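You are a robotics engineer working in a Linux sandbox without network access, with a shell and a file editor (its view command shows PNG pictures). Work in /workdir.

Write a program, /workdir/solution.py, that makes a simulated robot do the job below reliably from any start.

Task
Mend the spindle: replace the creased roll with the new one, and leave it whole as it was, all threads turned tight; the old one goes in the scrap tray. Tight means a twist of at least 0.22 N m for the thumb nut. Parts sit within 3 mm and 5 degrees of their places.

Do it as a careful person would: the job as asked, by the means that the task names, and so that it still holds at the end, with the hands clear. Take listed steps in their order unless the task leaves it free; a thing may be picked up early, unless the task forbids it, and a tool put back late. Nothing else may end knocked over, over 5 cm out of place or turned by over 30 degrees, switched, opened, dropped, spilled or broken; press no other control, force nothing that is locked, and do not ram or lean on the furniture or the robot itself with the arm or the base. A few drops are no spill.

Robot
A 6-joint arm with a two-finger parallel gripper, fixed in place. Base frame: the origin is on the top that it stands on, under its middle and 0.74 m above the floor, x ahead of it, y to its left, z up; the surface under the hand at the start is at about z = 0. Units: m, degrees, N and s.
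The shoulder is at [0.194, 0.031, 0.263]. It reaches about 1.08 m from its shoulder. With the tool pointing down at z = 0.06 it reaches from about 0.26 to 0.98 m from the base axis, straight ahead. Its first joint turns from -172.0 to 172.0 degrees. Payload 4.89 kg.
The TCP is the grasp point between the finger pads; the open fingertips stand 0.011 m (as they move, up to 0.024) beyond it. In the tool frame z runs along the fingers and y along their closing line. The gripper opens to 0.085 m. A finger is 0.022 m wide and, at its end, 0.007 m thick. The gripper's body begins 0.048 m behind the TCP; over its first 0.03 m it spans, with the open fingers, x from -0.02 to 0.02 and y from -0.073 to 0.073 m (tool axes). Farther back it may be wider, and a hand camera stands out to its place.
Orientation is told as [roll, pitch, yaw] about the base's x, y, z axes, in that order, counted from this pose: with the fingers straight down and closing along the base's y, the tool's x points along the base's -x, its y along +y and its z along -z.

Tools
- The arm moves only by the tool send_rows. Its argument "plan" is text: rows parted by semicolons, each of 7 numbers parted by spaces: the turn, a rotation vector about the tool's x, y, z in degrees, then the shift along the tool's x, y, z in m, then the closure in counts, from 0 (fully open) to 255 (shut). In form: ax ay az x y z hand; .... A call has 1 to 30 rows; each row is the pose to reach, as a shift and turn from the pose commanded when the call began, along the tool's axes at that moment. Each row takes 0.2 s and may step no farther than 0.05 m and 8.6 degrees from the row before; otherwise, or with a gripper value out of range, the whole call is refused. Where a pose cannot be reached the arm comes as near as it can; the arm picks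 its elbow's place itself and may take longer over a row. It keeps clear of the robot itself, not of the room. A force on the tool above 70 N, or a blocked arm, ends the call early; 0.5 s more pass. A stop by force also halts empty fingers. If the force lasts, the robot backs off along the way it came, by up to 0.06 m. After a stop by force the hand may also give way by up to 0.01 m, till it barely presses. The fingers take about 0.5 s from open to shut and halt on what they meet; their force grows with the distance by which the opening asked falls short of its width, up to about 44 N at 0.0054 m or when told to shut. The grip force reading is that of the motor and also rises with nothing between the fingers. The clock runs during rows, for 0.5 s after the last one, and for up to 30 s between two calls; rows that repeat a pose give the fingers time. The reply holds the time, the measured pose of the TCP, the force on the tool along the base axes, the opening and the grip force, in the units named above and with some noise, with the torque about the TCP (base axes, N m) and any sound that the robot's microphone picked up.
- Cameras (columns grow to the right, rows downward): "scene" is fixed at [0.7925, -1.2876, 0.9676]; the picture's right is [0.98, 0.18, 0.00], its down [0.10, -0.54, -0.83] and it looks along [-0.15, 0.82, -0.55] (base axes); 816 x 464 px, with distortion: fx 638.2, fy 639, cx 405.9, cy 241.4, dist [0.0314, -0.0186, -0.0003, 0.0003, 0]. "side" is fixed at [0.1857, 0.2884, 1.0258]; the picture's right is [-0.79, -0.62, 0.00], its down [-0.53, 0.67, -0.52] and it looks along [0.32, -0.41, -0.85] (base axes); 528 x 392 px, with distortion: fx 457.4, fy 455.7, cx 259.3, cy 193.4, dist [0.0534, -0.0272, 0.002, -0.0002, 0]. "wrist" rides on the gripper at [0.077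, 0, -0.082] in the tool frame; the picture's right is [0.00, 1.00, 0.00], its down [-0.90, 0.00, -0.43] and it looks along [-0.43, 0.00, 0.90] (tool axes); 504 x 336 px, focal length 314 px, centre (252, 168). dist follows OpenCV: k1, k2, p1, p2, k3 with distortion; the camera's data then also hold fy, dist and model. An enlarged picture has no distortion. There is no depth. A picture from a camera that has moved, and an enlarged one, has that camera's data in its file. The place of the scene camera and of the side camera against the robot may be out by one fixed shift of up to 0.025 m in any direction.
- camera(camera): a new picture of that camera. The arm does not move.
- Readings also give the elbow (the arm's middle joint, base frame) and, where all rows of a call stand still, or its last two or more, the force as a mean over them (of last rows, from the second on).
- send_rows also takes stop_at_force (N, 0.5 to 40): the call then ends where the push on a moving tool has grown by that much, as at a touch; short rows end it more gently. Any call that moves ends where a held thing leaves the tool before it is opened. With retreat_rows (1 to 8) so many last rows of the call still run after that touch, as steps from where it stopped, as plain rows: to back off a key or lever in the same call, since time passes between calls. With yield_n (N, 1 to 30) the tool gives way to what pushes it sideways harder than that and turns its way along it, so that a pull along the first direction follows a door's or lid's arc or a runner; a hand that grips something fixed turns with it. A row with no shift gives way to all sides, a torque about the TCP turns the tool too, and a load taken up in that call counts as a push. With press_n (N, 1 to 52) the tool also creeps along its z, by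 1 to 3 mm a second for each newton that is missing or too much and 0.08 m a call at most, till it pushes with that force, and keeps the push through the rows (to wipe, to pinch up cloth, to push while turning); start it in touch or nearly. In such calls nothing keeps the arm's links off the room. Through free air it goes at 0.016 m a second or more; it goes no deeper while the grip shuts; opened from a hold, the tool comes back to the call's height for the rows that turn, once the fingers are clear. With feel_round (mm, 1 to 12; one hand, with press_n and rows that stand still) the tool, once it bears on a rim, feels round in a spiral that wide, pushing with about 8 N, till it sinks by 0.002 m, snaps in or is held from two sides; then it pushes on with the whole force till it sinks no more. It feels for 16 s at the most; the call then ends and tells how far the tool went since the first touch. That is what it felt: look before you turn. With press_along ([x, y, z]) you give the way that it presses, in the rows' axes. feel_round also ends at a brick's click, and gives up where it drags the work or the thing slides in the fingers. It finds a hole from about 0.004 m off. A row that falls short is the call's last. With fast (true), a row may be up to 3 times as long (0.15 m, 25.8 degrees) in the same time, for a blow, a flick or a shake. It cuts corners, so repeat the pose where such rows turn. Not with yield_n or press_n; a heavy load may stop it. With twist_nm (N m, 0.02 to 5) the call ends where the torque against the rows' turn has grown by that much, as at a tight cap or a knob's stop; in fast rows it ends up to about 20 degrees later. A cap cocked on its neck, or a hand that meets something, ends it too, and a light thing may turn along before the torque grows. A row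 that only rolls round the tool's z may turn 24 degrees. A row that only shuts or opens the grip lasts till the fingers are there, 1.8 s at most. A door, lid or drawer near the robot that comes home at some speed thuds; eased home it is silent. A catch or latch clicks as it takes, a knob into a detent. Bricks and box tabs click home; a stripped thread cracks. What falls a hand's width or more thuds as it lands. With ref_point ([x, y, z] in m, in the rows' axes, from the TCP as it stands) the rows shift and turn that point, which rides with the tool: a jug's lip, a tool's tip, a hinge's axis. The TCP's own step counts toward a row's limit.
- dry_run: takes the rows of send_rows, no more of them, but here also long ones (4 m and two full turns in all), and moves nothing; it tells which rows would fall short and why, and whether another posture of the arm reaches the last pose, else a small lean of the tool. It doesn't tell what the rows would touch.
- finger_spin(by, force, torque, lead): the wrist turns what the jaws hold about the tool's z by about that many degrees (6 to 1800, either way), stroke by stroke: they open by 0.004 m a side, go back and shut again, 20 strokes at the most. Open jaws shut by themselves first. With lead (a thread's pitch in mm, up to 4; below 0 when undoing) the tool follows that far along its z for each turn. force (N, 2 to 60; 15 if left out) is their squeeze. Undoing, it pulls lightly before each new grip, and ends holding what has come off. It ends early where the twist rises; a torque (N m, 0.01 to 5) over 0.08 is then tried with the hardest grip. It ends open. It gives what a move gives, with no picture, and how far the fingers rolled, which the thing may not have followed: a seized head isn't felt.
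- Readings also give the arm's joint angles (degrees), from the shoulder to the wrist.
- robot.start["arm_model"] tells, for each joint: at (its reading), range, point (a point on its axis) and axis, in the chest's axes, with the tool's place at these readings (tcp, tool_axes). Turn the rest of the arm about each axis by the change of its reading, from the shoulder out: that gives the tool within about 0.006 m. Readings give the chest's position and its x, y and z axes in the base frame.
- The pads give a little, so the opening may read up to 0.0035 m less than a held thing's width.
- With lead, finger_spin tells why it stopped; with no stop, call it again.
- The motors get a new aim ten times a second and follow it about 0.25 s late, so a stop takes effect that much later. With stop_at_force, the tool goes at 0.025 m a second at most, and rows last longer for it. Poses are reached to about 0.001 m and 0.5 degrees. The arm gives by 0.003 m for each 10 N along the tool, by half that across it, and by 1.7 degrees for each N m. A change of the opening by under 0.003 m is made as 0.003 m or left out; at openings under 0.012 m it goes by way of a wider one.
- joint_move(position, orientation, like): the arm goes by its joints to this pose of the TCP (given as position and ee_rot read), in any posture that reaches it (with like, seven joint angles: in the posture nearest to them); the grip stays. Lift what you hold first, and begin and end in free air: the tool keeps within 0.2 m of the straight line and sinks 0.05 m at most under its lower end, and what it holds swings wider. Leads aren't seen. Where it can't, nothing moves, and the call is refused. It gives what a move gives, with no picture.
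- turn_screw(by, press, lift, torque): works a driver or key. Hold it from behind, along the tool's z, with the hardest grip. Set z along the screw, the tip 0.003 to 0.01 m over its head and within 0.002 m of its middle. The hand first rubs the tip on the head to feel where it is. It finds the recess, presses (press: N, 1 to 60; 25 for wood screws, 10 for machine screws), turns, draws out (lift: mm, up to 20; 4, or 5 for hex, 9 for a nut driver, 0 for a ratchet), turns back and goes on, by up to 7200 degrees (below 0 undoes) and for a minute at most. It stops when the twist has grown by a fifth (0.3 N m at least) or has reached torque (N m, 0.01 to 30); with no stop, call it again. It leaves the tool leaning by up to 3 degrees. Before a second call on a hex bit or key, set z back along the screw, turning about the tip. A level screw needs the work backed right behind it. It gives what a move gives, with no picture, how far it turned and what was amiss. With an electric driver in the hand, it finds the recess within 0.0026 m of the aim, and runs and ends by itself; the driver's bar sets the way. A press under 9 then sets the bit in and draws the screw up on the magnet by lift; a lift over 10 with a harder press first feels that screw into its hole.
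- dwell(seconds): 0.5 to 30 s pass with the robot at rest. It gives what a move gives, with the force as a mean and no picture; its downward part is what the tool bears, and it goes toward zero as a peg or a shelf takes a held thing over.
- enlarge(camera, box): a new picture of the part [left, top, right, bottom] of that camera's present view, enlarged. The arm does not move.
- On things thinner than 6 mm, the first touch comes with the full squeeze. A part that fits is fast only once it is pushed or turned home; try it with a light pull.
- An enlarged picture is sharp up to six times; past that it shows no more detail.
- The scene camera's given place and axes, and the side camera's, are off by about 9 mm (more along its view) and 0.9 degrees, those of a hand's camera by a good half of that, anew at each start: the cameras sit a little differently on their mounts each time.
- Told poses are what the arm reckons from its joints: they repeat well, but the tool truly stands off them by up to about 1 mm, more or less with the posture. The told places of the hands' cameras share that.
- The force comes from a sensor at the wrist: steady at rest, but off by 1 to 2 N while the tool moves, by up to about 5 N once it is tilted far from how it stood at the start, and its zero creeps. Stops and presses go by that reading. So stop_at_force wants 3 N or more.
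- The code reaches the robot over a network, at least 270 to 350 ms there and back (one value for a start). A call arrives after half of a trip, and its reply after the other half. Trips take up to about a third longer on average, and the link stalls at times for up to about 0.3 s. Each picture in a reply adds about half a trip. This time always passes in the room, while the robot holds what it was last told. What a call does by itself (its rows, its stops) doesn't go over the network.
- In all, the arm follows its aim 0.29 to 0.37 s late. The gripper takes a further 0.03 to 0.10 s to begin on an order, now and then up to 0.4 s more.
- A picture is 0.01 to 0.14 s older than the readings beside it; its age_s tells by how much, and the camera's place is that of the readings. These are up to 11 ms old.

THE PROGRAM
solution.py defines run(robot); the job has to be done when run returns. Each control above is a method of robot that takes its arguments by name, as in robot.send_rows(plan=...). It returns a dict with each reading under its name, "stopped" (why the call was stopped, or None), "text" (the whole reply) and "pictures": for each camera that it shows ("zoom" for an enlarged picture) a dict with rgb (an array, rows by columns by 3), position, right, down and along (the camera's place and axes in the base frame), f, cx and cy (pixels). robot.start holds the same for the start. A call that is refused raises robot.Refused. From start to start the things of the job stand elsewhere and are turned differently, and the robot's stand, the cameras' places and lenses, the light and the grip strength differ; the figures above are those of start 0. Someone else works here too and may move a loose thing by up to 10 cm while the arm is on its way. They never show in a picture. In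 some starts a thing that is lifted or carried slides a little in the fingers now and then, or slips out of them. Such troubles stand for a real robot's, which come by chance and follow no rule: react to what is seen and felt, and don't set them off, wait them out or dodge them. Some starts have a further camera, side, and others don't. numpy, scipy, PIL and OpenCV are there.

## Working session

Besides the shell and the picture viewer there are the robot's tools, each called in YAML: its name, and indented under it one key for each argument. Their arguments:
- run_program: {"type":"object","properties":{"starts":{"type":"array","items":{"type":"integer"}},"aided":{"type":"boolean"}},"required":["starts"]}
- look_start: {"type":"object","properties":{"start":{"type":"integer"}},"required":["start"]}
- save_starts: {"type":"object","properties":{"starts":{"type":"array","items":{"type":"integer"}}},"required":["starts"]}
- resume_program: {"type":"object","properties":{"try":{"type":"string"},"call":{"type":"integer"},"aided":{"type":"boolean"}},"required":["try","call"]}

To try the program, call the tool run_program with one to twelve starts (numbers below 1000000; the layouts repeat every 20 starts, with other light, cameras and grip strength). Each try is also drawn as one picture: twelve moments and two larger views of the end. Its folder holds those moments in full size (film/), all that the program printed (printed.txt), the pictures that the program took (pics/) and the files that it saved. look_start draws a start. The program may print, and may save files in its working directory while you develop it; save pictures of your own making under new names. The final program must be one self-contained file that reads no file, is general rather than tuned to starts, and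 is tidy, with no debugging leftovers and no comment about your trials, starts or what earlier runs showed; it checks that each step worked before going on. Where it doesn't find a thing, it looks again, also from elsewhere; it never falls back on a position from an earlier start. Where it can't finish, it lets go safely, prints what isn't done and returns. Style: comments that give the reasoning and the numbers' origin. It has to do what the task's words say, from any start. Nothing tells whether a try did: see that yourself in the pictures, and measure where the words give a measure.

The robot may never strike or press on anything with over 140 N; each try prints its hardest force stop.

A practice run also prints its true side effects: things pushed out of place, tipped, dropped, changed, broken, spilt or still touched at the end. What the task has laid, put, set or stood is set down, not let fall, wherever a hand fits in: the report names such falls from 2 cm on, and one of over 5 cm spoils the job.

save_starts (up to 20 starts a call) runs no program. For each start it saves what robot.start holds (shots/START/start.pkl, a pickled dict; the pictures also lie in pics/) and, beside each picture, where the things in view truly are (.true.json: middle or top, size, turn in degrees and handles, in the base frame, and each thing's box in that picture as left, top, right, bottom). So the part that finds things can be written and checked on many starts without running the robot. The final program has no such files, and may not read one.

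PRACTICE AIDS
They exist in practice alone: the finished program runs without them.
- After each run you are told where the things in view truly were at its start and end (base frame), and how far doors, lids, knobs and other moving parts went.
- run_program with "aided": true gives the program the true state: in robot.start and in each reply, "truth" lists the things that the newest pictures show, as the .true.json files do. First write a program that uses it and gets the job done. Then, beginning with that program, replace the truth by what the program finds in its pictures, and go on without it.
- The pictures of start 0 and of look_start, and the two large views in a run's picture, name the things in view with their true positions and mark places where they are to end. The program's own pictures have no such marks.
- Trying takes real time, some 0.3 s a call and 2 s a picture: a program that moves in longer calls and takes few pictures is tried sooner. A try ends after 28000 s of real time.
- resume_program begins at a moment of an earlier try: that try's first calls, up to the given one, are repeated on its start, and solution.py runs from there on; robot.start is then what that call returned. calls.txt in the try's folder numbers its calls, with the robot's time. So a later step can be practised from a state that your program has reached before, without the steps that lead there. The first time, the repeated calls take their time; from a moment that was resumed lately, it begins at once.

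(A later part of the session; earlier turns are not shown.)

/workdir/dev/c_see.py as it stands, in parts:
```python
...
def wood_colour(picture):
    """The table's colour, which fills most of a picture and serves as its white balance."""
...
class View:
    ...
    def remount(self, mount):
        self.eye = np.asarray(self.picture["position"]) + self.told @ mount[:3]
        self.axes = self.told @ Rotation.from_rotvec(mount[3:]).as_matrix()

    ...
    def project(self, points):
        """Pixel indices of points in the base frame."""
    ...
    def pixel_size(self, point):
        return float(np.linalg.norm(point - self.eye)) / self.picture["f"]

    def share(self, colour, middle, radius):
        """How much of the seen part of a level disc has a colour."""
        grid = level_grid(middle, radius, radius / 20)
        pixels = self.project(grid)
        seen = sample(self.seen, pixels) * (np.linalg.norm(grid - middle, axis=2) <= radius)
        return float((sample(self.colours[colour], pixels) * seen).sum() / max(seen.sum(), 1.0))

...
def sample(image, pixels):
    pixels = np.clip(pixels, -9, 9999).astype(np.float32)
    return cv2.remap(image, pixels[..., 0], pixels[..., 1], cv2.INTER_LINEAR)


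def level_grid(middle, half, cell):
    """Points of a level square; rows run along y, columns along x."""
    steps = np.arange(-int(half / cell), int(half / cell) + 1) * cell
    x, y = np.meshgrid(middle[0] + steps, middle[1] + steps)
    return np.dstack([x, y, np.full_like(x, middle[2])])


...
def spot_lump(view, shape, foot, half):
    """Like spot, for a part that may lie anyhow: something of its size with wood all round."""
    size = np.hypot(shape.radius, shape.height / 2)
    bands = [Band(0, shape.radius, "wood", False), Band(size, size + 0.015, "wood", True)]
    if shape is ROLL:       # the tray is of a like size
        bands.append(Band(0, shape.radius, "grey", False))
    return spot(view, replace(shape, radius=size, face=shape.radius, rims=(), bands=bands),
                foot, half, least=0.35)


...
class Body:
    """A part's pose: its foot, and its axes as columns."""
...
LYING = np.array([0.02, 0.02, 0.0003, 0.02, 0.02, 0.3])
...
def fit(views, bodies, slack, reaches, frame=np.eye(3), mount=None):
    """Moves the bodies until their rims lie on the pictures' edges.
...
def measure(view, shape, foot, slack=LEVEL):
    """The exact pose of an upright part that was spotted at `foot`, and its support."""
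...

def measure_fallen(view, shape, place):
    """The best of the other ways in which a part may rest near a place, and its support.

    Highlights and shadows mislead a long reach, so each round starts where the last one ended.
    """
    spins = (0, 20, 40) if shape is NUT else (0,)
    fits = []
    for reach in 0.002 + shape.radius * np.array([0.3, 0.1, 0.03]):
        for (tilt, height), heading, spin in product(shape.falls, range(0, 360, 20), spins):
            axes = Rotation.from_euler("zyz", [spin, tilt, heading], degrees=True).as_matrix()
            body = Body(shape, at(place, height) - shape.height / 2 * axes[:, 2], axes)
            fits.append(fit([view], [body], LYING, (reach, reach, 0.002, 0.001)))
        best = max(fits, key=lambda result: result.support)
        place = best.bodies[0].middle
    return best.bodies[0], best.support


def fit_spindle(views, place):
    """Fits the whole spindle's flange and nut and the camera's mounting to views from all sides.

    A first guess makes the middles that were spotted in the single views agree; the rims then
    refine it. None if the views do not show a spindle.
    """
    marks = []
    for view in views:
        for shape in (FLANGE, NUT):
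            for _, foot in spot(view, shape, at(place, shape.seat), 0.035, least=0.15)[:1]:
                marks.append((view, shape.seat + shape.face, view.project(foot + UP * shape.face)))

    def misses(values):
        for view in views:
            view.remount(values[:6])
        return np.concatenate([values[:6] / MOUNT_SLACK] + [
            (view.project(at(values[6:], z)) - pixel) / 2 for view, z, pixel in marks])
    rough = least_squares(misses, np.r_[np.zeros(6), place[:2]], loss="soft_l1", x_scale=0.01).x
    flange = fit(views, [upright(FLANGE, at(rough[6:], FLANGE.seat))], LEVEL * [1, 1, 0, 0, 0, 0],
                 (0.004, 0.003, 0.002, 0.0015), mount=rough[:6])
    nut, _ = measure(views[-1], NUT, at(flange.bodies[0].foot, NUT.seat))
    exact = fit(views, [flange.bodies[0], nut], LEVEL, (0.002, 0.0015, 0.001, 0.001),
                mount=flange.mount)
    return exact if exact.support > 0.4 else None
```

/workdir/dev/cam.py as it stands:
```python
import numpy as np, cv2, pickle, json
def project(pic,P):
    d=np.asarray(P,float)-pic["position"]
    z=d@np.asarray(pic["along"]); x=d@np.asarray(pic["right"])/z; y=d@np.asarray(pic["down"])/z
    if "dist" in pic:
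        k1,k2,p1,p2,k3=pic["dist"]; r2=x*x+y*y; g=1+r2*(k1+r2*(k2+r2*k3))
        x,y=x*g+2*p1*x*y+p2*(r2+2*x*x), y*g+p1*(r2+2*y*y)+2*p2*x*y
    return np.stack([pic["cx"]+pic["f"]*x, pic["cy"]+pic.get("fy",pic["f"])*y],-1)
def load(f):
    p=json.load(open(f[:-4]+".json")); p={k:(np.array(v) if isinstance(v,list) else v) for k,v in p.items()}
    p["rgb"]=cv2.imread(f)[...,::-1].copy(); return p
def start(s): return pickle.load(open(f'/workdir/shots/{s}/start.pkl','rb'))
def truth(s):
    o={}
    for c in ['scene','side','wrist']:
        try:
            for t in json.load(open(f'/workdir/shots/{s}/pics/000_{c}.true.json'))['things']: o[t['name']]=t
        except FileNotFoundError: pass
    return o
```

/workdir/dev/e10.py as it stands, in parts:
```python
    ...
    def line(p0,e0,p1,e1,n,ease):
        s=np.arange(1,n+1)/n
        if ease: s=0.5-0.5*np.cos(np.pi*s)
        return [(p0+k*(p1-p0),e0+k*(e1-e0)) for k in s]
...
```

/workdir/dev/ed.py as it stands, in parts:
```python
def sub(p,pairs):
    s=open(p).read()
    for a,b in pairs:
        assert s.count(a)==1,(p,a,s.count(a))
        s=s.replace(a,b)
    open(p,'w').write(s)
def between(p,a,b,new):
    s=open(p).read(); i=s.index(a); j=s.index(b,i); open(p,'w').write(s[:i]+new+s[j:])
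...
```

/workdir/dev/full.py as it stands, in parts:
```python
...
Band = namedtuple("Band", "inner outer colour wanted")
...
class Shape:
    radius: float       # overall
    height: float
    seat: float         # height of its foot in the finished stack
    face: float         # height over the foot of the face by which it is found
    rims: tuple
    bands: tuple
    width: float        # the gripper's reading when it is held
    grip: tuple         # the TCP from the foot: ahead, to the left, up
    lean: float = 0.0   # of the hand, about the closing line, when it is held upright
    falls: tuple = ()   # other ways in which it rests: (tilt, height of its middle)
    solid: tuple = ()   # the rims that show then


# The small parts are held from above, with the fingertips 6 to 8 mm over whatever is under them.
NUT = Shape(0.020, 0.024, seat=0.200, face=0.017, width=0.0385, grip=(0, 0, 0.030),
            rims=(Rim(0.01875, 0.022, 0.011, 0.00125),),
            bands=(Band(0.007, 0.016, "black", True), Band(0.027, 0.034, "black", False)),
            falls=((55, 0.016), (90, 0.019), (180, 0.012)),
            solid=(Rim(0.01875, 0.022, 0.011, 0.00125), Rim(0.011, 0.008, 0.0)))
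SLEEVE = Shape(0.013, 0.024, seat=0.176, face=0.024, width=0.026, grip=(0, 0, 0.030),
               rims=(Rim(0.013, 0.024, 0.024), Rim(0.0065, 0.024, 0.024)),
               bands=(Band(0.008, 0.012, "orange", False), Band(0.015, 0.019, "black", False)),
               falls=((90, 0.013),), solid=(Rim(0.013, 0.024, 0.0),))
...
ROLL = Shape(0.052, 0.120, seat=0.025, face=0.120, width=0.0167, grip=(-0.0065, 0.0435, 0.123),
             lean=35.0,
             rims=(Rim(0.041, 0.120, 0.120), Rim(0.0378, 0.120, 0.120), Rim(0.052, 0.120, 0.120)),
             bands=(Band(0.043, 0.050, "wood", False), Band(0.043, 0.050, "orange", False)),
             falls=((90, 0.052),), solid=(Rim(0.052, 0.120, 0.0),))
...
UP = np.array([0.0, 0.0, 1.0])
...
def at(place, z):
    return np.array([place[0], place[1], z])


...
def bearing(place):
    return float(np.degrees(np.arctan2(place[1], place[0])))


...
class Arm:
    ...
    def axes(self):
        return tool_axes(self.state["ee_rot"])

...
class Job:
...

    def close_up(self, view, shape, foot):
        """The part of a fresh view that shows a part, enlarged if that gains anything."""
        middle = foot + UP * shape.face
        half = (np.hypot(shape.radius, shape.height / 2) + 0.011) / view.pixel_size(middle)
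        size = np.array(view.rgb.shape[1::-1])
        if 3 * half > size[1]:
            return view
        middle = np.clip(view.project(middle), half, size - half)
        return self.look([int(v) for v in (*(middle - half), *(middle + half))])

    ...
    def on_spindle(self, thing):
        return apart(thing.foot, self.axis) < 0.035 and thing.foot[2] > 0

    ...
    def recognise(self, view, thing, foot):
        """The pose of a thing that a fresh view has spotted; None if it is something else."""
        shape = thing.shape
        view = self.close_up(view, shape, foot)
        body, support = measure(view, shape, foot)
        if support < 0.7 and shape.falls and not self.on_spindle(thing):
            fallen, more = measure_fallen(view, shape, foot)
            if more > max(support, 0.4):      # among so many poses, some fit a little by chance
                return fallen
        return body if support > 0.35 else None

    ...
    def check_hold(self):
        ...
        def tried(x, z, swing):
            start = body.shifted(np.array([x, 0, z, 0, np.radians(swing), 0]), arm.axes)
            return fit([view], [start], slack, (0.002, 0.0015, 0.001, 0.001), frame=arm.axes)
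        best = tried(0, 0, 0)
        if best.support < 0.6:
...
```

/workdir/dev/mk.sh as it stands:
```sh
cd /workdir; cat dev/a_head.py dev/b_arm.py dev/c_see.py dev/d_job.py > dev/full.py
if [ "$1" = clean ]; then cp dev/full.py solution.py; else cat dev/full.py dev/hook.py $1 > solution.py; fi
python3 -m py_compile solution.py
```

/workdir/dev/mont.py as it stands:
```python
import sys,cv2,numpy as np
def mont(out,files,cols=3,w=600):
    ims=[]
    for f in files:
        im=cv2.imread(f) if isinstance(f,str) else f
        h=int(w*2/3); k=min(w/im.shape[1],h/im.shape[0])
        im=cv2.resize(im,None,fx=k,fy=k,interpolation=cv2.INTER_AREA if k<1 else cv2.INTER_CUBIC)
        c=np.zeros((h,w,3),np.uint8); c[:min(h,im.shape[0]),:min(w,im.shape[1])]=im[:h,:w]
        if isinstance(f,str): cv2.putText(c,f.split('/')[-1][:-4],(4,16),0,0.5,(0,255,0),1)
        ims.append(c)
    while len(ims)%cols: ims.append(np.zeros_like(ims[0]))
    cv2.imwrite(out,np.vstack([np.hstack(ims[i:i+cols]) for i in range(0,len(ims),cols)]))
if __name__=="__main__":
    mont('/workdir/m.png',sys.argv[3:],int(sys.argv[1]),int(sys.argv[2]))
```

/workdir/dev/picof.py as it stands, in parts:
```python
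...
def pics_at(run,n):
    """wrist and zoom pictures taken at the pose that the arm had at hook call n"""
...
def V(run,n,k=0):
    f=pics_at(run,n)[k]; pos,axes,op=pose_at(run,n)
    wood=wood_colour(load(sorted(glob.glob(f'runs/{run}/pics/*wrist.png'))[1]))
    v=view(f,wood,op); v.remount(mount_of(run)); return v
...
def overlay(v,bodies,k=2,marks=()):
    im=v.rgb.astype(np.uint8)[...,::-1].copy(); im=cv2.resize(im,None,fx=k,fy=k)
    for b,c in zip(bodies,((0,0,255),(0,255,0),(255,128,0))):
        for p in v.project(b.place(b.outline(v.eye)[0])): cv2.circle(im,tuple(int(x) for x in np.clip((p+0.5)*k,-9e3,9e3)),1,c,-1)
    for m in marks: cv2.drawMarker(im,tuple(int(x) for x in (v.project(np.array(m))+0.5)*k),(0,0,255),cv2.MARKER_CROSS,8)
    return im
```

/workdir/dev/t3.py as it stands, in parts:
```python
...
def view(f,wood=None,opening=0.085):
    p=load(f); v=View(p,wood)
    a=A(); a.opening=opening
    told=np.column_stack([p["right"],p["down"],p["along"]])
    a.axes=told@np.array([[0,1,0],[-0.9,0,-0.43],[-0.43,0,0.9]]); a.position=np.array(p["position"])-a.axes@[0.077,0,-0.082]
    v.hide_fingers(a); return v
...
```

```bash
cd /workdir; sed -n '/# --- checks ---/,$p' dev/d_job.py; cat dev/hook.py dev/picof.py dev/t7.py dev/t8.py dev/ed.py dev/L dev/T
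```

```text
    # --- checks ---

    def locate(self, thing):
        """Looks for a thing at every height on the rod, then on the table."""
        arm, shape = self.arm, thing.shape
        arm.travel(at(self.axis, ROD_TOP + 0.06), bearing(self.axis), over=ROD_TOP + 0.06)
        view = self.look()
        found = [hit for z in np.arange(shape.seat, min(shape.seat + 0.09, ROD_TOP + 0.002), 0.003)
                 for hit in spot(view, shape, at(self.axis, z), 0.005, least=0.2)]
        if found:
            foot = at(self.axis, max(found, key=lambda hit: hit[0])[1][2])
            body, support = measure(self.close_up(view, shape, foot), shape, foot, ON_ROD)
            if support > 0.35:
                thing.foot = body.foot
                return
        self.find(thing)

    def parked(self, thing):
        """Whether a thing is seen on the table."""
        return not self.on_spindle(thing) and bool(self.sight(thing) or self.find(thing))

    def scrapped(self, thing):
        """Whether the roll is seen in the tray: standing, or else lying over its grey middle."""
        view = self.look_down_on(self.tray, TRAVEL_Z)
        if self.on_spindle(thing) or view.share("wood", self.tray, TRAY_HALF - 0.01) > 0.35:
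            return False
        for _, thing.foot in self.sightings(view, thing, 0.16)[:1]:
            return np.abs(turned(-self.tray_yaw, thing.foot - self.tray)).max() < TRAY_HALF
        return view.share("grey", self.tray, 0.045) < 0.5

    def seated(self, thing):
        """Whether a thing is seen at its place in the stack, within the task's 3 mm."""
        if self.on_spindle(thing):
            self.locate(thing)
        return np.linalg.norm(thing.foot - at(self.axis, thing.shape.seat)) < 0.0028

    def fastened(self, nut):
        return self.seated(nut) and self.torque > TIGHT

    # --- the steps ---

    def recover(self, thing):
        """After a part has left the fingers: rises clear and sees where it has come to rest."""
        arm = self.arm
        thing.foot = at(self.held_body().foot, 0.0)
        thing.twist += arm.angles[2]
        self.held = None
        arm.open(thing.shape.width + 2 * GAP)
        arm.feel(max(TRAVEL_Z, arm.position[2]), 10)
        if apart(thing.foot, self.axis) < 0.08:
            self.locate(thing)

    def bring(self, thing, take, put, arrived):
        """Takes and puts a thing until it is seen to have arrived."""
        for _ in range(TRIES):
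            try:
                take(thing)
                put(thing)
            except Lost:
                self.recover(thing)
            if arrived(thing):
                return
        raise Unfinished(f"the {thing.name} could not be brought to its place")

    def mend(self):
        self.survey(self.find_spindle())
        while self.steps:
            self.bring(*self.steps[0][1:])
            self.steps.pop(0)

    def withdraw(self):
        """Sets down what is still held, on the table if it can, and takes the hand away."""
        arm = self.arm
        if self.held is not None:
            with suppress(Unfinished, Lost, self.robot.Refused):
                self.park(self.held)
        if self.held is not None:
            arm.held_width = None
            arm.feel(arm.position[2] - self.held_body().foot[2], 5)
            arm.open(self.held.shape.width + 2 * GAP)
        arm.feel(max(0.38, arm.position[2]), 10)


def run(robot):
    job = Job(robot)
    try:
        job.mend()
    except (Unfinished, robot.Refused) as trouble:
        print(f"Stopped: {trouble}. Not done: {'; '.join(step[0] for step in job.steps)}.")
    else:
        print(f"The spindle is mended; the thumb nut took {job.torque:.2f} N m.")
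    with suppress(Unfinished, robot.Refused):
        job.withdraw()


# ---- practice-only logging ----
import traceback
_run=run
class Spy:
    def __init__(s,robot):
        s._r=robot; s.start=robot.start; s.Refused=robot.Refused; s.truth={}; s.n=0; s.job=None; s.log=open("log.txt","w"); s.prev={}; s.rel=None; s.sup=0; s.picking=""; s.t0=0; s.last=robot.start
        s.keep(robot.start)
    def keep(s,r):
        for t in r.get("truth") or []: s.truth[t["name"]]=t
        s.now={t["name"] for t in r.get("truth") or []}
    def say(s,*a): print(f"[{s.n}]",*a,file=s.log,flush=True)
    def __getattr__(s,name):
        def call(**kw):
            r=getattr(s._r,name)(**kw); s.n+=1; s.keep(r)
            if "position" in r:
                s.last=r
                opts={k:v for k,v in kw.items() if k!="plan"}
                known=("clock","position","ee_rot","ft_","opening","gripper_force","joint","elbow","chest","mean force","stopped")
                extra=[l for l in r["text"].split("\n") if not l.startswith(known)]
                s.say("  .",name,opts or "","t",r["clock"],r["position"],r["ee_rot"],"F",r["ft_force"],"T",r["ft_torque"],"op",r["opening"],("STOP "+r["stopped"][:90]) if r["stopped"] else "",extra or "")
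                if any("heard" in l for l in extra): s.say("HEARD",extra)
                if r["stopped"] and "as much as was asked" not in r["stopped"]: s.say("STOP",r["stopped"][:150])
            j=s.job
            for k in s.now:
                t=s.truth[k]; c=np.array(t.get("centre",t.get("top")))
                if j and j.held is not None and j.held.name==k:
                    if "position" in r:
                        rel=np.r_[tool_axes(r["ee_rot"]).T@(c-r["position"])*1e3,t["tilt"]]
                        if s.rel is not None and s.rel[0]==k and np.abs(rel-s.rel[1]).max()>1.9: s.say("SLID",k,np.round(s.rel[1],1),"->",np.round(rel,1),"z",c[2],"t",r["clock"],"held since",s.t0)
                        if s.rel is None or s.rel[0]!=k: s.t0=r["clock"]
                        s.rel=(k,rel)
                    s.prev.pop(k,None)
                else:
                    if s.rel is not None and s.rel[0]==k: s.rel=None
                    if k in s.prev and np.linalg.norm(c-s.prev[k])>0.0045: s.say("MOVED",k,s.prev[k],"->",c,"tilt",t.get("tilt"),"hand",s.last["position"]); s.prev[k]=c
                    s.prev.setdefault(k,c)
            return r
        return call
def run(robot):
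    spy=hooked(robot)
    guarded(spy,_run)
def hooked(robot):
    spy=Spy(robot)
    def tf(name):
        t=spy.truth.get(name)
        return None if t is None else np.array(t.get("centre",t.get("top")))
    def err(name,foot,h):
        c=tf(name)
        return "" if c is None else f"err {np.round((foot+UP*h/2-c)*1e3,1)} tilt {spy.truth[name].get('tilt')} yaw {spy.truth[name].get('yaw')}"
    def wrap(name,after=None):
        f=getattr(Job,name,None)
        if f is None: return
        def g(self,*a,**k):
            spy.job=self
            if name=="pick": spy.picking=a[0].name
            if name=="check_hold": spy.sup=0
            if after is None: spy.say(name,*[getattr(x,"name","") for x in a])
            try: out=f(self,*a,**k)
            except Exception as e:
                spy.say("EXC in",name,repr(e)); raise
            if after: spy.say(name,after(self,out,*a))
            return out
        setattr(Job,name,g)
    def hold(j,o,*a):
        b=j.held_body(); nm=j.held.name if j.held else spy.picking
        h=j.hold; x,_,z=h.axes[:,2]
        return f"hold {np.round(h.foot*1e3,1)} lean {np.degrees(np.arctan2(-x,-z)):.1f} {o} sup {spy.sup:.2f} "+err(nm,b.foot+(b.axes[:,2]-UP)*b.shape.height/2,b.shape.height)
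    for n in ("pick","park","scrap","stack","take_nut","screw_on","find","find_tray","recover","check_stack","stand_up"): wrap(n)
    wrap("calibrate",lambda j,o,*a:f"{np.round(j.mount*1e3,1)} {j.axis} "+(err('thumb nut',j.nut.foot,0.024) if o else 'FAILED'))
    wrap("survey",lambda j,o,*a:f"tray {np.round(j.tray,3)} {j.tray_yaw} true {tf('film scrap')} roll "+err('new roll',j.new.foot,0.12))
    wrap("sight",lambda j,o,t,*a:t.name+" "+("NONE" if o is None else "ok"))
    wrap("recognise",lambda j,o,v,t,f,*a:t.name+f" at {np.round(f,3)} sup {spy.ms} "+("NONE" if o is None else f"tilt {o.tilt:.0f} head {bearing(o.axes[:,2]):.0f} "+err(t.name,o.middle-UP*t.shape.height/2,t.shape.height)))
    wrap("roomiest",lambda j,o,t,p,w,*a:f"{t.name} {np.round(o[0],3)} yaw {o[1]:.0f} lean {o[2]:.0f} crowd {j.crowding(t,*o):.2f}")
    spy.ms=[]
    for nm in ("measure","measure_fallen"):
        def mk(f,nm=nm):
            def g(*a,**k):
                r=f(*a,**k); spy.ms=([] if nm=="measure" else spy.ms)+[round(r[1],2)]; return r
            return g
        _run.__globals__[nm]=mk(_run.__globals__[nm])
    wrap("check_hold",hold)
    wrap("fastened",lambda j,o,*a:f"{o} torque {j.torque:.2f}")
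    wrap("still_bare",lambda j,o,*a:f"{o}")
    wrap("locate",lambda j,o,t,*a:f"{t.name} {np.round(t.foot,4)} "+err(t.name,t.foot,t.shape.height))
    wrap("seated",lambda j,o,t,*a:f"{t.name} {o}")
    wrap("scrapped",lambda j,o,t,*a:f"{t.name} {o}")
    wrap("lower",lambda j,o,*a:f"{a} -> {o:.4f} "+hold(j,None))
    f0=fit
    def fit2(*a,**k):
        r=f0(*a,**k); spy.sup=max(getattr(spy,"sup",0),r.support); return r
    _run.__globals__["fit"]=fit2
    return spy
def guarded(spy,f):
    try: f(spy)
    except Exception: spy.say(traceback.format_exc()); print(traceback.format_exc().strip().split("\n")[-1])
import glob,re,sys,numpy as np
sys.path.insert(0,'/workdir/dev')
from t3 import *
def calls(run):
    """call number -> picture file (camera/enlarge calls, in order, skipping pictures that moves return)"""
    return None
def mount_of(run):
    m=re.search(r'calibrate \[([^\]]*)\]',open(f'runs/{run}/log.txt').read()); return np.array(m.group(1).split(),float)/1e3
def pose_at(run,n):
    last=None
    for l in open(f'runs/{run}/log.txt'):
        m=re.match(r'\[(\d+)\]   \. .* t [0-9.]+ (\[.*?\]) (\[.*?\]) F.* op ([0-9.]+)',l)
        if m and int(m.group(1))<=n: last=(np.array(eval(m.group(2))),tool_axes(eval(m.group(3))),float(m.group(4)))
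    return last
def pics_at(run,n):
    """wrist and zoom pictures taken at the pose that the arm had at hook call n"""
    pos,axes,op=pose_at(run,n); eye=pos+axes@[0.077,0,-0.082]; out=[]
    for f in sorted(glob.glob(f'runs/{run}/pics/*.json')):
        if 'scene' in f or 'side' in f or 'true' in f: continue
        p=json.load(open(f))
        out.append((np.linalg.norm(np.array(p['position'])-eye),f[:-5]+'.png'))
    d=min(out)[0]
    return [f for e,f in out if e<d+0.0004]
def V(run,n,k=0):
    f=pics_at(run,n)[k]; pos,axes,op=pose_at(run,n)
    wood=wood_colour(load(sorted(glob.glob(f'runs/{run}/pics/*wrist.png'))[1]))
    v=view(f,wood,op); v.remount(mount_of(run)); return v
import json
def overlay(v,bodies,k=2,marks=()):
    im=v.rgb.astype(np.uint8)[...,::-1].copy(); im=cv2.resize(im,None,fx=k,fy=k)
    for b,c in zip(bodies,((0,0,255),(0,255,0),(255,128,0))):
        for p in v.project(b.place(b.outline(v.eye)[0])): cv2.circle(im,tuple(int(x) for x in np.clip((p+0.5)*k,-9e3,9e3)),1,c,-1)
    for m in marks: cv2.drawMarker(im,tuple(int(x) for x in (v.project(np.array(m))+0.5)*k),(0,0,255),cv2.MARKER_CROSS,8)
    return im
import sys,time; sys.path.insert(0,'dev')
from t3 import *
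mount=np.array([2.9,-6,6.2,8,2.5,0.5])/1e3
wood=wood_colour(load('runs/022_start46/pics/105_wrist.png'))
def V(f):
    v=view('runs/'+f+'.png',wood,0.04); v.remount(mount); return v
for f,shape,true in (('027_start46/pics/416_wrist',ROLL,(0.603,-0.432,0)),('027_start46/pics/420_wrist',ROLL,(0.603,-0.432,0)),('022_start46/pics/127_wrist',SLEEVE,(0.404,-0.268,0)),('024_start46/pics/187_wrist',SLEEVE,(0.404,-0.268,0)),('024_start46/pics/174_wrist',SLEEVE,(0.404,-0.268,0)),('022_start46/pics/145_wrist',NUT,(0.496,-0.378,0)),('022_start46/pics/162_wrist',NUT,(0.494,-0.378,0))):
    true=np.array(true); print(f,[(round(s,2),np.round((p-true)*1e3)[:2]) for s,p in spot_lump(V(f),shape,true,0.6)][:5])
v=V('027_start46/pics/417_zoom')
rng=np.random.default_rng(0); true=np.array([0.603,-0.432,0])
for k in range(8):
    off=rng.uniform(-18,18,2)
    b,s=measure_fallen(v,ROLL,true+np.r_[off,0]/1e3); print(np.round(off),round(s,2),np.round((b.middle-true)*1e3,1),round(b.tilt),round(bearing(b.axes[:,2])))
import sys,time; sys.path.insert(0,'dev')
from t3 import *
import full
p=load('runs/028_start46/pics/483_wrist.png')
told=Rotation.from_matrix(np.column_stack([p["right"],p["down"],p["along"]])).as_matrix()
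A0=tool_axes([0.2, -34.8, -107.3]); M=told.T@A0; off=A0.T@(p["position"]-np.array([0.4282, -0.1817, 0.1452]))
slack=np.array([0.005, 0.001, 0.005, 0.015, 0.05,0])
def go(v,pos,axes):
    body=Body(ROLL,pos+axes@[0.0655,-0.044,0.1040],axes@hand_axes(0,35).T)
    def tried(x,z,sw): return fit([v],[body.shifted(np.array([x,0,z,0,np.radians(sw),0]),axes)],slack,(0.002,0.0015,0.001,0.001),frame=axes)
    a=tried(0,0,0); sl=np.arange(-2,3)*0.004
    b=max((tried(x,z,s) for x in sl for z in sl+0.004 for s in (-8,0,8)),key=lambda r:r.support)
    f=lambda r:f"{r.support:.2f} {np.round(r.bodies[0].seen_from(pos,axes).foot*1e3-[65.5,-44,104],1)}".ljust(26)
    return a.support,f(a)+f(b)
for run in sorted(glob.glob('runs/021_start*'))+['runs/028_start46']:
    log=open(run+'/log.txt').read(); m=re.search(r'calibrate \[([^\]]*)\]',log)
    mount=np.array(m.group(1).split(),float)/1e3 if m else np.array([2.9,-6,6.2,8,2.5,0.5])/1e3
    for f in sorted(glob.glob(run+'/pics/*wrist.png')):
        p=load(f); told=Rotation.from_matrix(np.column_stack([p["right"],p["down"],p["along"]])).as_matrix(); axes=told@M; pos=p["position"]-axes@off
        if abs(np.degrees(np.arccos(-axes[2,2]))-35)>10: continue
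        if p['rgb'][20:200,60:200].mean()>125: continue
        v=view(f,np.array([200,180,160.]),0.0167); v.remount(mount); s,t=go(v,pos,axes)
        v.seen[:]=1; s2,t2=go(v,pos,axes)
        if max(s,s2)>0.4: print(f[9:16],f[-13:-10],t,'|',t2)
def sub(p,pairs):
    s=open(p).read()
    for a,b in pairs:
        assert s.count(a)==1,(p,a,s.count(a))
        s=s.replace(a,b)
    open(p,'w').write(s)
def between(p,a,b,new):
    s=open(p).read(); i=s.index(a); j=s.index(b,i); open(p,'w').write(s[:i]+new+s[j:])
A,B,C,J='dev/a_head.py','dev/b_arm.py','dev/c_see.py','dev/d_job.py'
#!/bin/sh
# L run : the summary lines of a run's log
grep -v '^\[[0-9]*\]   \.' /workdir/runs/$1/log.txt | grep '^\[' | cut -c1-190
#!/bin/sh
# T runs... : only the troubles of each run
for r in "$@"; do echo "== $r"; grep -v '^\[[0-9]*\]   \.' /workdir/runs/$r/log.txt | grep -E 'SLID|MOVED|HEARD|STOP|EXC|NONE|False|FAILED|fastened|sup 0\.[0-5]' | grep -v -E 'come off its|twist at the wrist|MOVED thumb nut.* 0\.2[012].*-> .* 0\.2[012]|it sank and' | cut -c1-170; echo "   feel_round: $(grep -c feel_round /workdir/runs/$r/log.txt)"; done
```

```bash
cd /workdir; cat dev/t3.py; dev/L 033_start68 | grep -n -B3 -A12 'SLID' | head -90; ls runs/033_start68/pics | wc -l
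```

```text
import sys,glob,re; sys.path.insert(0,'dev')
from cam import load,truth
from full import *
class A: pass
def view(f,wood=None,opening=0.085):
    p=load(f); v=View(p,wood)
    a=A(); a.opening=opening
    told=np.column_stack([p["right"],p["down"],p["along"]])
    a.axes=told@np.array([[0,1,0],[-0.9,0,-0.43],[-0.43,0,0.9]]); a.position=np.array(p["position"])-a.axes@[0.077,0,-0.082]
    v.hide_fingers(a); return v
if __name__=="__main__":
  for run in sorted(glob.glob('runs/01[26]_start*')):
    T=np.array(truth(int(run.split('start')[1])%20)['thumb nut']['centre'])
    al=sorted(glob.glob(f'{run}/pics/*_wrist.png'))
    for k in ((1,8,15) if run.endswith('46') else (1,)):
        fs=al[k:k+7]
        v=view(fs[0]); wood=wood_colour(v.picture)
        found=spot(v,FLANGE,at(T,0.129),0.09,least=0.15); place=found[0][1]
        e=fit_spindle([view(f,wood) for f in fs[1:]],place)
        print(run[5:],round(found[0][0],2),None if e is None else (np.round(e.mount*1e3,1),round(e.support,2),np.round((e.bodies[1].foot-T)[:2]*1e3,1)))
7-[27] sight thumb nut ok
8-[32] check_hold hold [ 0.8  0.3 30.2] lean -0.2 True sup 0.95 err [-0.9 -0.5  0.6] tilt 0 yaw -45.0
9-[36] STOP it has come off its thread and is still held
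10:[36] SLID thumb nut [-0.3 -0.9 19.3  0. ] -> [-1.6 -0.5 20.   2. ] z 0.226 t 274.1 held since 123.8
11-[36] park thumb nut
12-[38] roomiest thumb nut [ 0.45  -0.349  0.03 ] yaw -15 lean -0 crowd 0.00
13-[39] still_bare True
14-[43] check_hold hold [-0.6  0.2 30.6] lean -0.7 True sup 1.00 err [-0.8  0.2  1.2] tilt 1 yaw -50.0
15-[45] lower (0.0, 0.022) -> 0.0010 hold [-0.6  0.2 30.6] lean -0.7 None sup 1.00 err [-1.  -0.4  1. ] tilt 0 yaw -51.0
16-[49] recognise thumb nut at [ 0.451 -0.349  0.   ] sup [0.99] tilt 0 head 0 err [-0.3 -0.3  0. ] tilt 0 yaw -50.0
17-[49] sight thumb nut ok
18-[49] pick brake sleeve
19-[51] roomiest brake sleeve [ 0.559 -0.149  0.206] yaw -15 lean 0 crowd 3.59
20-[56] recognise brake sleeve at [ 0.558 -0.149  0.176] sup [0.52] tilt 0 head 0 err [-0.3 -0.6  0. ] tilt 0 yaw -45.0
21-[56] sight brake sleeve ok
22-[63] check_hold hold [-0.5 -0.2 31. ] lean -0.5 True sup 0.61 err [ 0.5 -0.9 -0.5] tilt 0 yaw -45.0
--
47-[112] check_hold hold [ 64.6 -44.  104.7] lean 34.9 True sup 0.83 err [ 0.2 -0.6  0.1] tilt 0 yaw -45.0
48-[112] scrap creased roll
49-[114] roomiest creased roll [ 0.883 -0.19   0.127] yaw -74 lean 35 crowd 0.00
50:[117] SLID creased roll [ 30.2 -42.7  55.    0. ] -> [ 29.7 -43.9  63.8   5. ] z 0.112 t 420.5 held since 412.2
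51-[118] check_hold hold [ 69.6 -45.5  90.1] lean 42.8 True sup 0.75 err [-3.   9.  13.9] tilt 5 yaw -153.0
52:[119] SLID creased roll [ 29.7 -43.9  63.8   5. ] -> [ 29.4 -43.5  63.7  13. ] z 0.105 t 423.2 held since 412.2
53-[121] check_hold hold [ 74.4 -45.5  86.2] lean 43.1 True sup 0.73 err [-5.1 16.7 12.8] tilt 12 yaw -154.0
54-[121] lower (0.004, 0.057999999999999996) -> 0.0228 hold [ 74.4 -45.5  86.2] lean 43.1 None sup 0.73 err [-5.1 16.7 12.8] tilt 12 yaw -154.0
55-[121] park creased roll
56-[123] roomiest creased roll [ 0.604 -0.558  0.114] yaw -135 lean 43 crowd 0.01
57-[124] still_bare False
58-[126] check_hold hold [ 85.7 -45.4  79.8] lean 44.9 True sup 0.50 err [20.2 20.1  9. ] tilt 13 yaw 146.0
59:[127] SLID creased roll [ 30.  -43.6  63.7  13. ] -> [ 29.5 -43.4  63.8  15. ] z 0.193 t 438.1 held since 412.2
60-[130] check_hold hold [ 66.9 -45.4 110.7] lean 32.7 True sup 0.46 err [ 4.1  4.9 -1.2] tilt 14 yaw 145.0
61-[130] lower (0.0, 0.022) -> 0.0111 hold [ 66.9 -45.4 110.7] lean 32.7 None sup 0.46 err [ 4.1  4.9 -1.2] tilt 14 yaw 145.0
62-[134] scrapped creased roll False
63-[134] find_tray
64-[136] pick creased roll
65-[136] find creased roll
66-[139] recognise creased roll at [ 0.548 -0.553  0.   ] sup [0.97] tilt 0 head 0 err [0.3 0.2 0. ] tilt 0 yaw 149.0
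67-[145] roomiest creased roll [ 0.566 -0.593  0.123] yaw -165 lean 35 crowd 0.00
68-[149] recognise creased roll at [ 0.548 -0.553  0.   ] sup [0.95] tilt 0 head 0 err [-0.2 -0.   0. ] tilt 0 yaw 149.0
69-[149] sight creased roll ok
70-[153] check_hold hold [ 66.3 -44.7 103.4] lean 35.2 True sup 0.86 err [-0.1 -0.8  0.3] tilt 0 yaw 147.0
71-[153] scrap creased roll
180
```

```bash
cd /workdir; for r in 033_start65 033_start71; do echo == $r; dev/L $r | grep -E 'recognise|stand_up|find|SLID|HEARD|EXC|MOVED' ; done
```

```text
== 033_start65
[27] recognise thumb nut at [0.22  0.419 0.2  ] sup [0.96] tilt 0 head 0 err [0.3 0.1 0. ] tilt 0 yaw 45.0
[51] recognise thumb nut at [0.44  0.468 0.   ] sup [0.97] tilt 0 head 0 err [0.5 0.3 0. ] tilt 0 yaw 47.0
[58] recognise brake sleeve at [0.219 0.417 0.176] sup [0.53] tilt 0 head 0 err [ 0.2 -0.   0. ] tilt 0 yaw 45.0
[68] SLID brake sleeve [-0.2  0.1 17.5  0. ] -> [-0.3 -0.1 19.5  1. ] z 0.032 t 321.9 held since 317.7
[76] recognise brake sleeve at [0.17  0.707 0.   ] sup [0.99] tilt 0 head 0 err [0.  0.2 0. ] tilt 0 yaw 47.0
[83] recognise upper flange at [0.219 0.417 0.129] sup [0.79] tilt 0 head 0 err [ 0.5  0.3 -0.5] tilt 0 yaw 45.0
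[99] recognise upper flange at [0.61  0.477 0.   ] sup [0.95] tilt 0 head 0 err [ 0.4  0.1 -0.5] tilt 0 yaw 45.0
[99] find_tray
[109] recognise creased roll at [0.219 0.417 0.025] sup [0.89] tilt 0 head 0 err [ 0.8  0.1 -0. ] tilt 0 yaw 45.0
[125] find new roll
[128] recognise new roll at [0.275 0.575 0.   ] sup [0.96] tilt 0 head 0 err [ 0.3 -0.4  0. ] tilt 0 yaw 156.0
[134] recognise new roll at [0.275 0.575 0.   ] sup [0.93] tilt 0 head 0 err [ 0.3 -0.5  0. ] tilt 0 yaw 156.0
[151] find upper flange
[154] recognise upper flange at [0.61  0.477 0.   ] sup [1.0] tilt 0 head 0 err [ 0.6  0.4 -0.5] tilt 0 yaw 45.0
[161] recognise upper flange at [0.61  0.477 0.   ] sup [0.95] tilt 0 head 0 err [ 0.3  0.1 -0.5] tilt 0 yaw 45.0
[184] find brake sleeve
[187] recognise brake sleeve at [0.17  0.707 0.   ] sup [0.97] tilt 0 head 0 err [-0.2 -0.1  0. ] tilt 0 yaw 47.0
[195] recognise brake sleeve at [0.17  0.707 0.   ] sup [0.98] tilt 0 head 0 err [-0.   0.2  0. ] tilt 0 yaw 47.0
[217] find thumb nut
[220] recognise thumb nut at [0.301 0.432 0.   ] sup [0.11, 0.53] tilt 90 head 44 err [-131.9  -44.7    7. ] tilt 0 yaw 47.0
[220] stand_up thumb nut 
[232] find thumb nut
[235] recognise thumb nut at [0.44  0.466 0.   ] sup [0.94] tilt 0 head 0 err [0.2 0.9 0. ] tilt 0 yaw 47.0
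[243] recognise thumb nut at [0.44  0.468 0.   ] sup [0.98] tilt 0 head 0 err [0.4 0.2 0. ] tilt 0 yaw 47.0
[259] MOVED thumb nut [0.219 0.417 0.217] -> [0.219 0.417 0.212] tilt 0 hand [0.2193, 0.4175, 0.2306]
== 033_start71
[27] recognise thumb nut at [ 0.56  -0.149  0.2  ] sup [1.0] tilt 0 head 0 err [-0.6 -0.2  0. ] tilt 0 yaw -45.0
[50] recognise thumb nut at [ 0.41  -0.298  0.   ] sup [1.0] tilt 0 head 0 err [-0.5  0.1  0. ] tilt 0 yaw -45.0
[57] recognise brake sleeve at [ 0.558 -0.148  0.176] sup [0.62] tilt 0 head 0 err [-0.9 -0.1  0. ] tilt 0 yaw -45.0
[67] HEARD ['heard: thud']
[67] SLID brake sleeve [-0.5 -0.5 18.2  0. ] -> [-212.  -132.5  228.5   41. ] z 0.042 t 308.4 held since 303.8
[67] EXC in park Lost()
[68] MOVED thumb nut [ 0.409 -0.298  0.012] -> [ 0.397 -0.3    0.012] tilt 0 hand [0.6993, -0.2774, 0.2688]
[70] find brake sleeve
[73] recognise brake sleeve at [ 0.644 -0.15   0.   ] sup [0.09, 0.5] tilt 90 head 135 err [ 1.564e+02  1.353e+02 -1.000e-01] tilt 90 yaw -82.0
[80] recognise upper flange at [ 0.558 -0.148  0.129] sup [0.75] tilt 0 head 0 err [-0.7  1.  -0.5] tilt 0 yaw -45.0
[93] recognise upper flange at [ 0.589 -0.509  0.   ] sup [0.95] tilt 0 head 0 err [ 0.6  0.2 -0.5] tilt 0 yaw -45.0
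[93] find_tray
[101] recognise creased roll at [ 0.558 -0.15   0.025] sup [0.88] tilt 0 head 0 err [ 0.1 -0.4 -0. ] tilt 0 yaw -45.0
[119] find new roll
[122] recognise new roll at [ 0.558 -0.354  0.   ] sup [0.93] tilt 0 head 0 err [-0.7  0.9  0. ] tilt 0 yaw -34.0
[127] MOVED new roll [ 0.559 -0.355  0.06 ] -> [ 0.623 -0.385  0.06 ] tilt 0 hand [0.5629, -0.3108, 0.1829]
[129] find new roll
[132] recognise new roll at [ 0.623 -0.383  0.   ] sup [0.92] tilt 0 head 0 err [-0.3  1.3  0. ] tilt 0 yaw -34.0
[138] recognise new roll at [ 0.624 -0.385  0.   ] sup [0.96] tilt 0 head 0 err [0.4 0.1 0. ] tilt 0 yaw -34.0
[157] find upper flange
[160] recognise upper flange at [ 0.587 -0.509  0.   ] sup [1.0] tilt 0 head 0 err [ 0.1  0.6 -0.5] tilt 0 yaw -45.0
[167] recognise upper flange at [ 0.588 -0.508  0.   ] sup [0.96] tilt 0 head 0 err [ 0.5  0.5 -0.5] tilt 0 yaw -45.0
[186] find brake sleeve
[189] recognise brake sleeve at [ 0.489 -0.274  0.   ] sup [0.19, 0.55] tilt 93 head 11 err [-0.2  6.5  0.6] tilt 90 yaw -82.0
[189] stand_up brake sleeve 
[197] MOVED brake sleeve [ 0.488 -0.286  0.013] -> [ 0.487 -0.279  0.013] tilt 90 hand [0.4742, -0.2815, 0.0294]
[221] find brake sleeve
[224] recognise brake sleeve at [ 0.678 -0.378  0.   ] sup [0.94] tilt 0 head 0 err [0.1 0.7 0. ] tilt 180 yaw -158.0
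[232] recognise brake sleeve at [ 0.679 -0.378  0.   ] sup [0.96] tilt 0 head 0 err [0.4 0.6 0. ] tilt 180 yaw -158.0
[240] HEARD ['heard: thud']
[240] EXC in stack Lost()
[242] find brake sleeve
[245] recognise brake sleeve at [ 0.551 -0.269  0.   ] sup [0.93] tilt 0 head 0 err [-0.6  0.1  0. ] tilt 0 yaw -76.0
[253] recognise brake sleeve at [ 0.551 -0.268  0.   ] sup [1.0] tilt 0 head 0 err [-0.5  0.1  0. ] tilt 0 yaw -76.0
[271] find thumb nut
[274] recognise thumb nut at [ 0.397 -0.299  0.   ] sup [0.88] tilt 0 head 0 err [-0.3  0.8  0. ] tilt 0 yaw -38.0
[282] recognise thumb nut at [ 0.399 -0.3    0.   ] sup [0.98] tilt 0 head 0 err [0.  0.6 0. ] tilt 0 yaw -38.0
[295] MOVED thumb nut [ 0.559 -0.148  0.217] -> [ 0.559 -0.148  0.212] tilt 0 hand [0.5586, -0.1487, 0.2315]
```

```bash
cd /workdir; python3 - <<'EOF'
import sys; sys.path.insert(0,'dev')
from ed import *
sub(C,[('''    def share(self, colour, middle, radius):
        """How much of the seen part of a level disc has a colour."""
        grid = level_grid(middle, radius, radius / 20)
        pixels = self.project(grid)
        seen = sample(self.seen, pixels) * (np.linalg.norm(grid - middle, axis=2) <= radius)
''','''    def share(self, colour, middle, radius, inner=0.0):
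        """How much of the seen part of a level disc, or ring, has a colour."""
        grid = level_grid(middle, radius, radius / 20)
        pixels = self.project(grid)
        out = np.linalg.norm(grid - middle, axis=2)
        seen = sample(self.seen, pixels) * (out >= inner) * (out <= radius)
''')])
EOF
sh dev/mk.sh
cat > dev/t11.py <<'EOF'
import sys,time; sys.path.insert(0,'dev')
from picof import *
for run,n,shape,foot in (('033_start65',220,NUT,(0.301,0.432,0)),('033_start71',73,SLEEVE,(0.644,-0.15,0)),('033_start71',189,SLEEVE,(0.489,-0.274,0))):
    fs=pics_at(run,n); print(run,n,fs)
    k=[i for i,f in enumerate(fs) if 'zoom' in f][0]
    v=V(run,n,k); foot=np.array(foot)
    t=time.time(); b,s=measure_fallen(v,shape,foot)
    size=np.hypot(shape.radius,shape.height/2)
    print(round(s,2),np.round(b.middle,4),round(b.tilt),round(bearing(b.axes[:,2])),'ring',v.share('wood',b.middle,size+0.008,size),time.time()-t)
    cv2.imwrite(f'/tmp/o_{run}_{n}.png',overlay(v,[b],1))
EOF
python3 dev/t11.py; python3 dev/mont.py 3 1400 /tmp/o_033*.png
```

```text
033_start65 220 ['runs/033_start65/pics/245_wrist.png', 'runs/033_start65/pics/246_zoom.png']
0.52 [0.3071 0.4213 0.019 ] 90 44 ring 0.8294180631637573 4.1250035762786865
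033_start71 73 ['runs/033_start71/pics/086_wrist.png', 'runs/033_start71/pics/087_zoom.png']
0.5 [ 0.6444 -0.1507  0.0129] 90 135 ring 0.5305224061012268 0.4156050682067871
033_start71 189 ['runs/033_start71/pics/212_wrist.png', 'runs/033_start71/pics/213_zoom.png']
0.57 [ 0.4878 -0.2794  0.0136] 93 11 ring 0.9702398180961609 0.40322303771972656
```

View /workdir/m.png

```text
read_image /workdir/m.png failed: ret.returncode=1, ret.stderr=b'convert: the picture is 4200x933 pixels; each side may be at most 4096\n'
```

```bash
cd /workdir; python3 dev/mont.py 3 500 /tmp/o_033*.png
```

```text
(no output)
```

View /workdir/m.png

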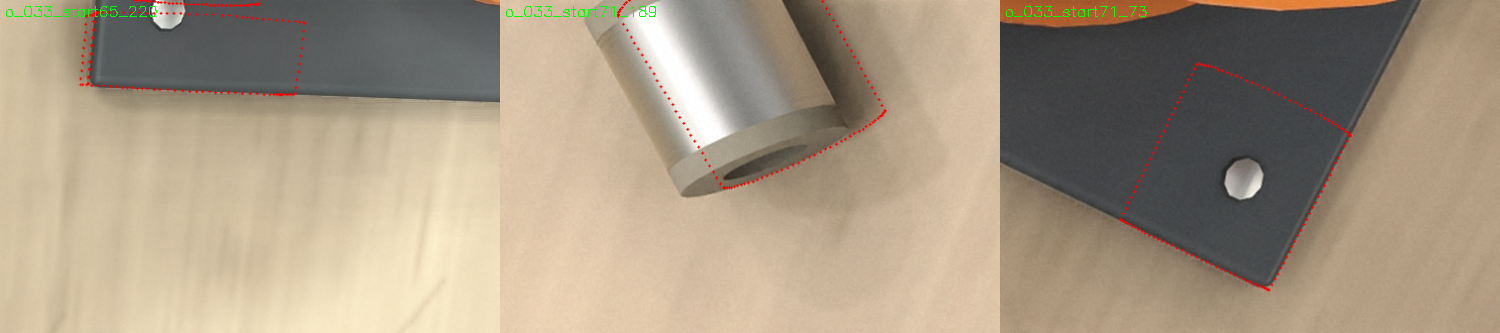

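```bash
cd /workdir; python3 - <<'EOF'
import sys; sys.path.insert(0,'dev')
from ed import *
sub(A,[('''    solid: tuple = ()   # the rims that show then
''','''    solid: tuple = ()   # the rims that show then

    @property
    def size(self):
        """The radius of a ball that holds it, however it lies."""
        return float(np.hypot(self.radius, self.height / 2))
''')])
sub(C,[('''    size = np.hypot(shape.radius, shape.height / 2)
    bands = [Band(0, shape.radius, "wood", False), Band(size, size + 0.015, "wood", True)]
''','''    size = shape.size
    bands = [Band(0, shape.radius, "wood", False), Band(size, size + 0.015, "wood", True)]
''')])
between(C,'def measure_fallen','def fit_spindle','''def measure_fallen(view, shape, place):
    """The best of the other ways in which a part may rest near a place, and its support.

    Highlights and shadows mislead a long reach, so each round starts where the last one ended,
    and also tries its best pose from a grid of places round that.
    """
    spins = (0, 20, 40) if shape is NUT else (0,)
    fits = []

    def best_of(bodies, reach):
        fits.extend(fit([view], [body], LYING, (reach, reach, 0.002, 0.001)) for body in bodies)
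        return max(fits, key=lambda result: result.support)

    for reach in 0.002 + shape.radius * np.array([0.3, 0.1, 0.03]):
        starts = []
        for (tilt, height), heading, spin in product(shape.falls, range(0, 360, 20), spins):
            axes = Rotation.from_euler("zyz", [spin, tilt, heading], degrees=True).as_matrix()
            starts.append(Body(shape, at(place, height) - shape.height / 2 * axes[:, 2], axes))
        body = best_of(starts, reach).bodies[0]
        feet = level_grid(body.foot, 0.7 * shape.radius, 0.3 * shape.radius).reshape(-1, 3)
        best = best_of([replace(body, foot=foot) for foot in feet], 0.002 + 0.1 * shape.radius)
        place = best.bodies[0].middle
    return best.bodies[0], best.support


''')
sub(J,[('''    def close_up(self, view, shape, foot):
        """The part of a fresh view that shows a part, enlarged if that gains anything."""
        middle = foot + UP * shape.face
        half = (np.hypot(shape.radius, shape.height / 2) + 0.011) / view.pixel_size(middle)
''','''    def close_up(self, view, shape, foot, margin=0.011):
        """The part of a fresh view that shows a part, enlarged if that gains anything."""
        middle = foot + UP * shape.face
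        half = (shape.size + margin) / view.pixel_size(middle)
'''),
('''        view = self.close_up(view, shape, foot)
        body, support = measure(view, shape, foot)
        if support < 0.7 and shape.falls and not self.on_spindle(thing):
            fallen, more = measure_fallen(view, shape, foot)
            if more > max(support, 0.4):      # among so many poses, some fit a little by chance
                return fallen
''','''        body, support = measure(self.close_up(view, shape, foot), shape, foot)
        if support < 0.7 and shape.falls and not self.on_spindle(thing):
            fallen, more = measure_fallen(self.close_up(view, shape, foot, 0.028), shape, foot)
            # Among so many poses some fit by chance, as on a corner of the base plate.
            clear = view.share("wood", fallen.middle, shape.size + 0.008, shape.size)
            if more > max(support, 0.4) and clear > 0.7:
                return fallen
'''),
('''            return fit([view], [start], slack, (0.002, 0.0015, 0.001, 0.001), frame=arm.axes)
''','''            result = fit([view], [start], slack, (0.002, 0.0015, 0.001, 0.001), frame=arm.axes)
            found = result.bodies[0]
            # A held roll's face is 26 mm under the camera; seen edge on, it fits any straight line.
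            edge_on = (view.eye - found.foot) @ found.axes[:, 2] < found.shape.face + 0.015
            return result._replace(support=0.0) if edge_on else result
''')])
EOF
sh dev/mk.sh
cat > dev/t11.py <<'EOF'
import sys,time; sys.path.insert(0,'dev')
from picof import *
for run,n,shape,foot in (('033_start65',220,NUT,(0.301,0.432,0)),('033_start71',73,SLEEVE,(0.644,-0.15,0)),('033_start71',189,SLEEVE,(0.489,-0.274,0))):
  for k in (0,1):
    v=V(run,n,k); foot=np.array(foot)
    t=time.time(); b,s=measure_fallen(v,shape,foot)
    size=shape.size
    print(run,n,k,round(s,2),np.round(b.middle,4),round(b.tilt),round(bearing(b.axes[:,2])),'ring',V(run,n,0).share('wood',b.middle,size+0.008,size),time.time()-t)
mount=np.array([2.9,-6,6.2,8,2.5,0.5])/1e3
wood=wood_colour(load('runs/022_start46/pics/105_wrist.png'))
def W(f):
    v=view('runs/'+f+'.png',wood,0.04); v.remount(mount); return v
rng=np.random.default_rng(0)
for f,z,shape,true in (('027_start46/pics/416_wrist','027_start46/pics/417_zoom',ROLL,(0.603,-0.432,0)),('027_start46/pics/420_wrist',None,ROLL,(0.603,-0.432,0)),('022_start46/pics/127_wrist',None,SLEEVE,(0.404,-0.268,0)),('024_start46/pics/187_wrist','024_start46/pics/188_zoom',SLEEVE,(0.404,-0.268,0)),('024_start46/pics/174_wrist',None,SLEEVE,(0.404,-0.268,0)),('022_start46/pics/145_wrist',None,NUT,(0.496,-0.378,0)),('022_start46/pics/162_wrist',None,NUT,(0.494,-0.378,0))):
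    true=np.array(true); w=W(f); v=W(z) if z else w
    out=[]
    for k in range(4):
        off=rng.uniform(-12,12,2)
        b,s=measure_fallen(v,shape,true+np.r_[off,0]/1e3); out.append(f"{s:.2f} {np.round((b.middle-true)*1e3)[:2]} t{b.tilt:.0f} ring {w.share('wood',b.middle,shape.size+0.008,shape.size):.2f}")
    print(f,' | '.join(out))
EOF
python3 dev/t11.py
```

```text
033_start65 220 0 0.76 [0.3072 0.4212 0.019 ] 90 44 ring 0.8345189094543457 3.466670036315918
033_start65 220 1 0.53 [0.3071 0.4213 0.019 ] 90 44 ring 0.8343842029571533 5.1527485847473145
033_start71 73 0 0.56 [ 0.6443 -0.1507  0.013 ] 90 -45 ring 0.5481716990470886 0.791419267654419
033_start71 73 1 0.5 [ 0.6444 -0.1507  0.0129] 90 135 ring 0.5498504042625427 1.0203628540039062
033_start71 189 0 0.99 [ 0.488  -0.2852  0.0128] 89 -172 ring 0.9709051847457886 0.7745585441589355
033_start71 189 1 0.93 [ 0.4881 -0.2852  0.013 ] 90 8 ring 0.9699073433876038 1.0217702388763428
027_start46/pics/416_wrist 0.64 [1. 1.] t89 ring 0.87 | 0.66 [1. 1.] t89 ring 0.87 | 0.68 [1. 1.] t89 ring 0.87 | 0.72 [1. 1.] t90 ring 0.87
027_start46/pics/420_wrist 0.91 [1. 1.] t90 ring 0.91 | 0.91 [1. 1.] t90 ring 0.91 | 0.92 [1. 1.] t90 ring 0.91 | 0.91 [1. 1.] t90 ring 0.91
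022_start46/pics/127_wrist 0.92 [ 1. -0.] t89 ring 1.00 | 0.92 [ 0. -0.] t91 ring 1.00 | 0.70 [-13. -13.] t92 ring 0.79 | 0.92 [ 0. -0.] t91 ring 1.00
024_start46/pics/187_wrist 0.92 [0. 0.] t90 ring 1.00 | 0.92 [0. 0.] t90 ring 1.00 | 0.92 [0. 0.] t90 ring 1.00 | 0.93 [0. 0.] t90 ring 1.00
024_start46/pics/174_wrist 0.91 [-0.  0.] t95 ring 1.00 | 0.91 [-0.  0.] t94 ring 1.00 | 0.90 [0. 0.] t87 ring 1.00 | 0.90 [0. 0.] t86 ring 1.00
022_start46/pics/145_wrist 0.78 [-0.  1.] t87 ring 1.00 | 0.78 [-0.  1.] t88 ring 1.00 | 0.64 [-6.  8.] t92 ring 0.99 | 0.78 [-0.  1.] t87 ring 1.00
022_start46/pics/162_wrist 0.78 [ 2. -0.] t175 ring 1.00 | 0.81 [ 2. -0.] t172 ring 1.00 | 0.83 [1. 0.] t180 ring 1.00 | 0.81 [ 2. -0.] t173 ring 1.00
```

```bash
cd /workdir; python3 dev/mont.py 2 700 runs/033_start65/pics/245_wrist.png runs/033_start71/pics/086_wrist.png
```

```text
(no output)
```

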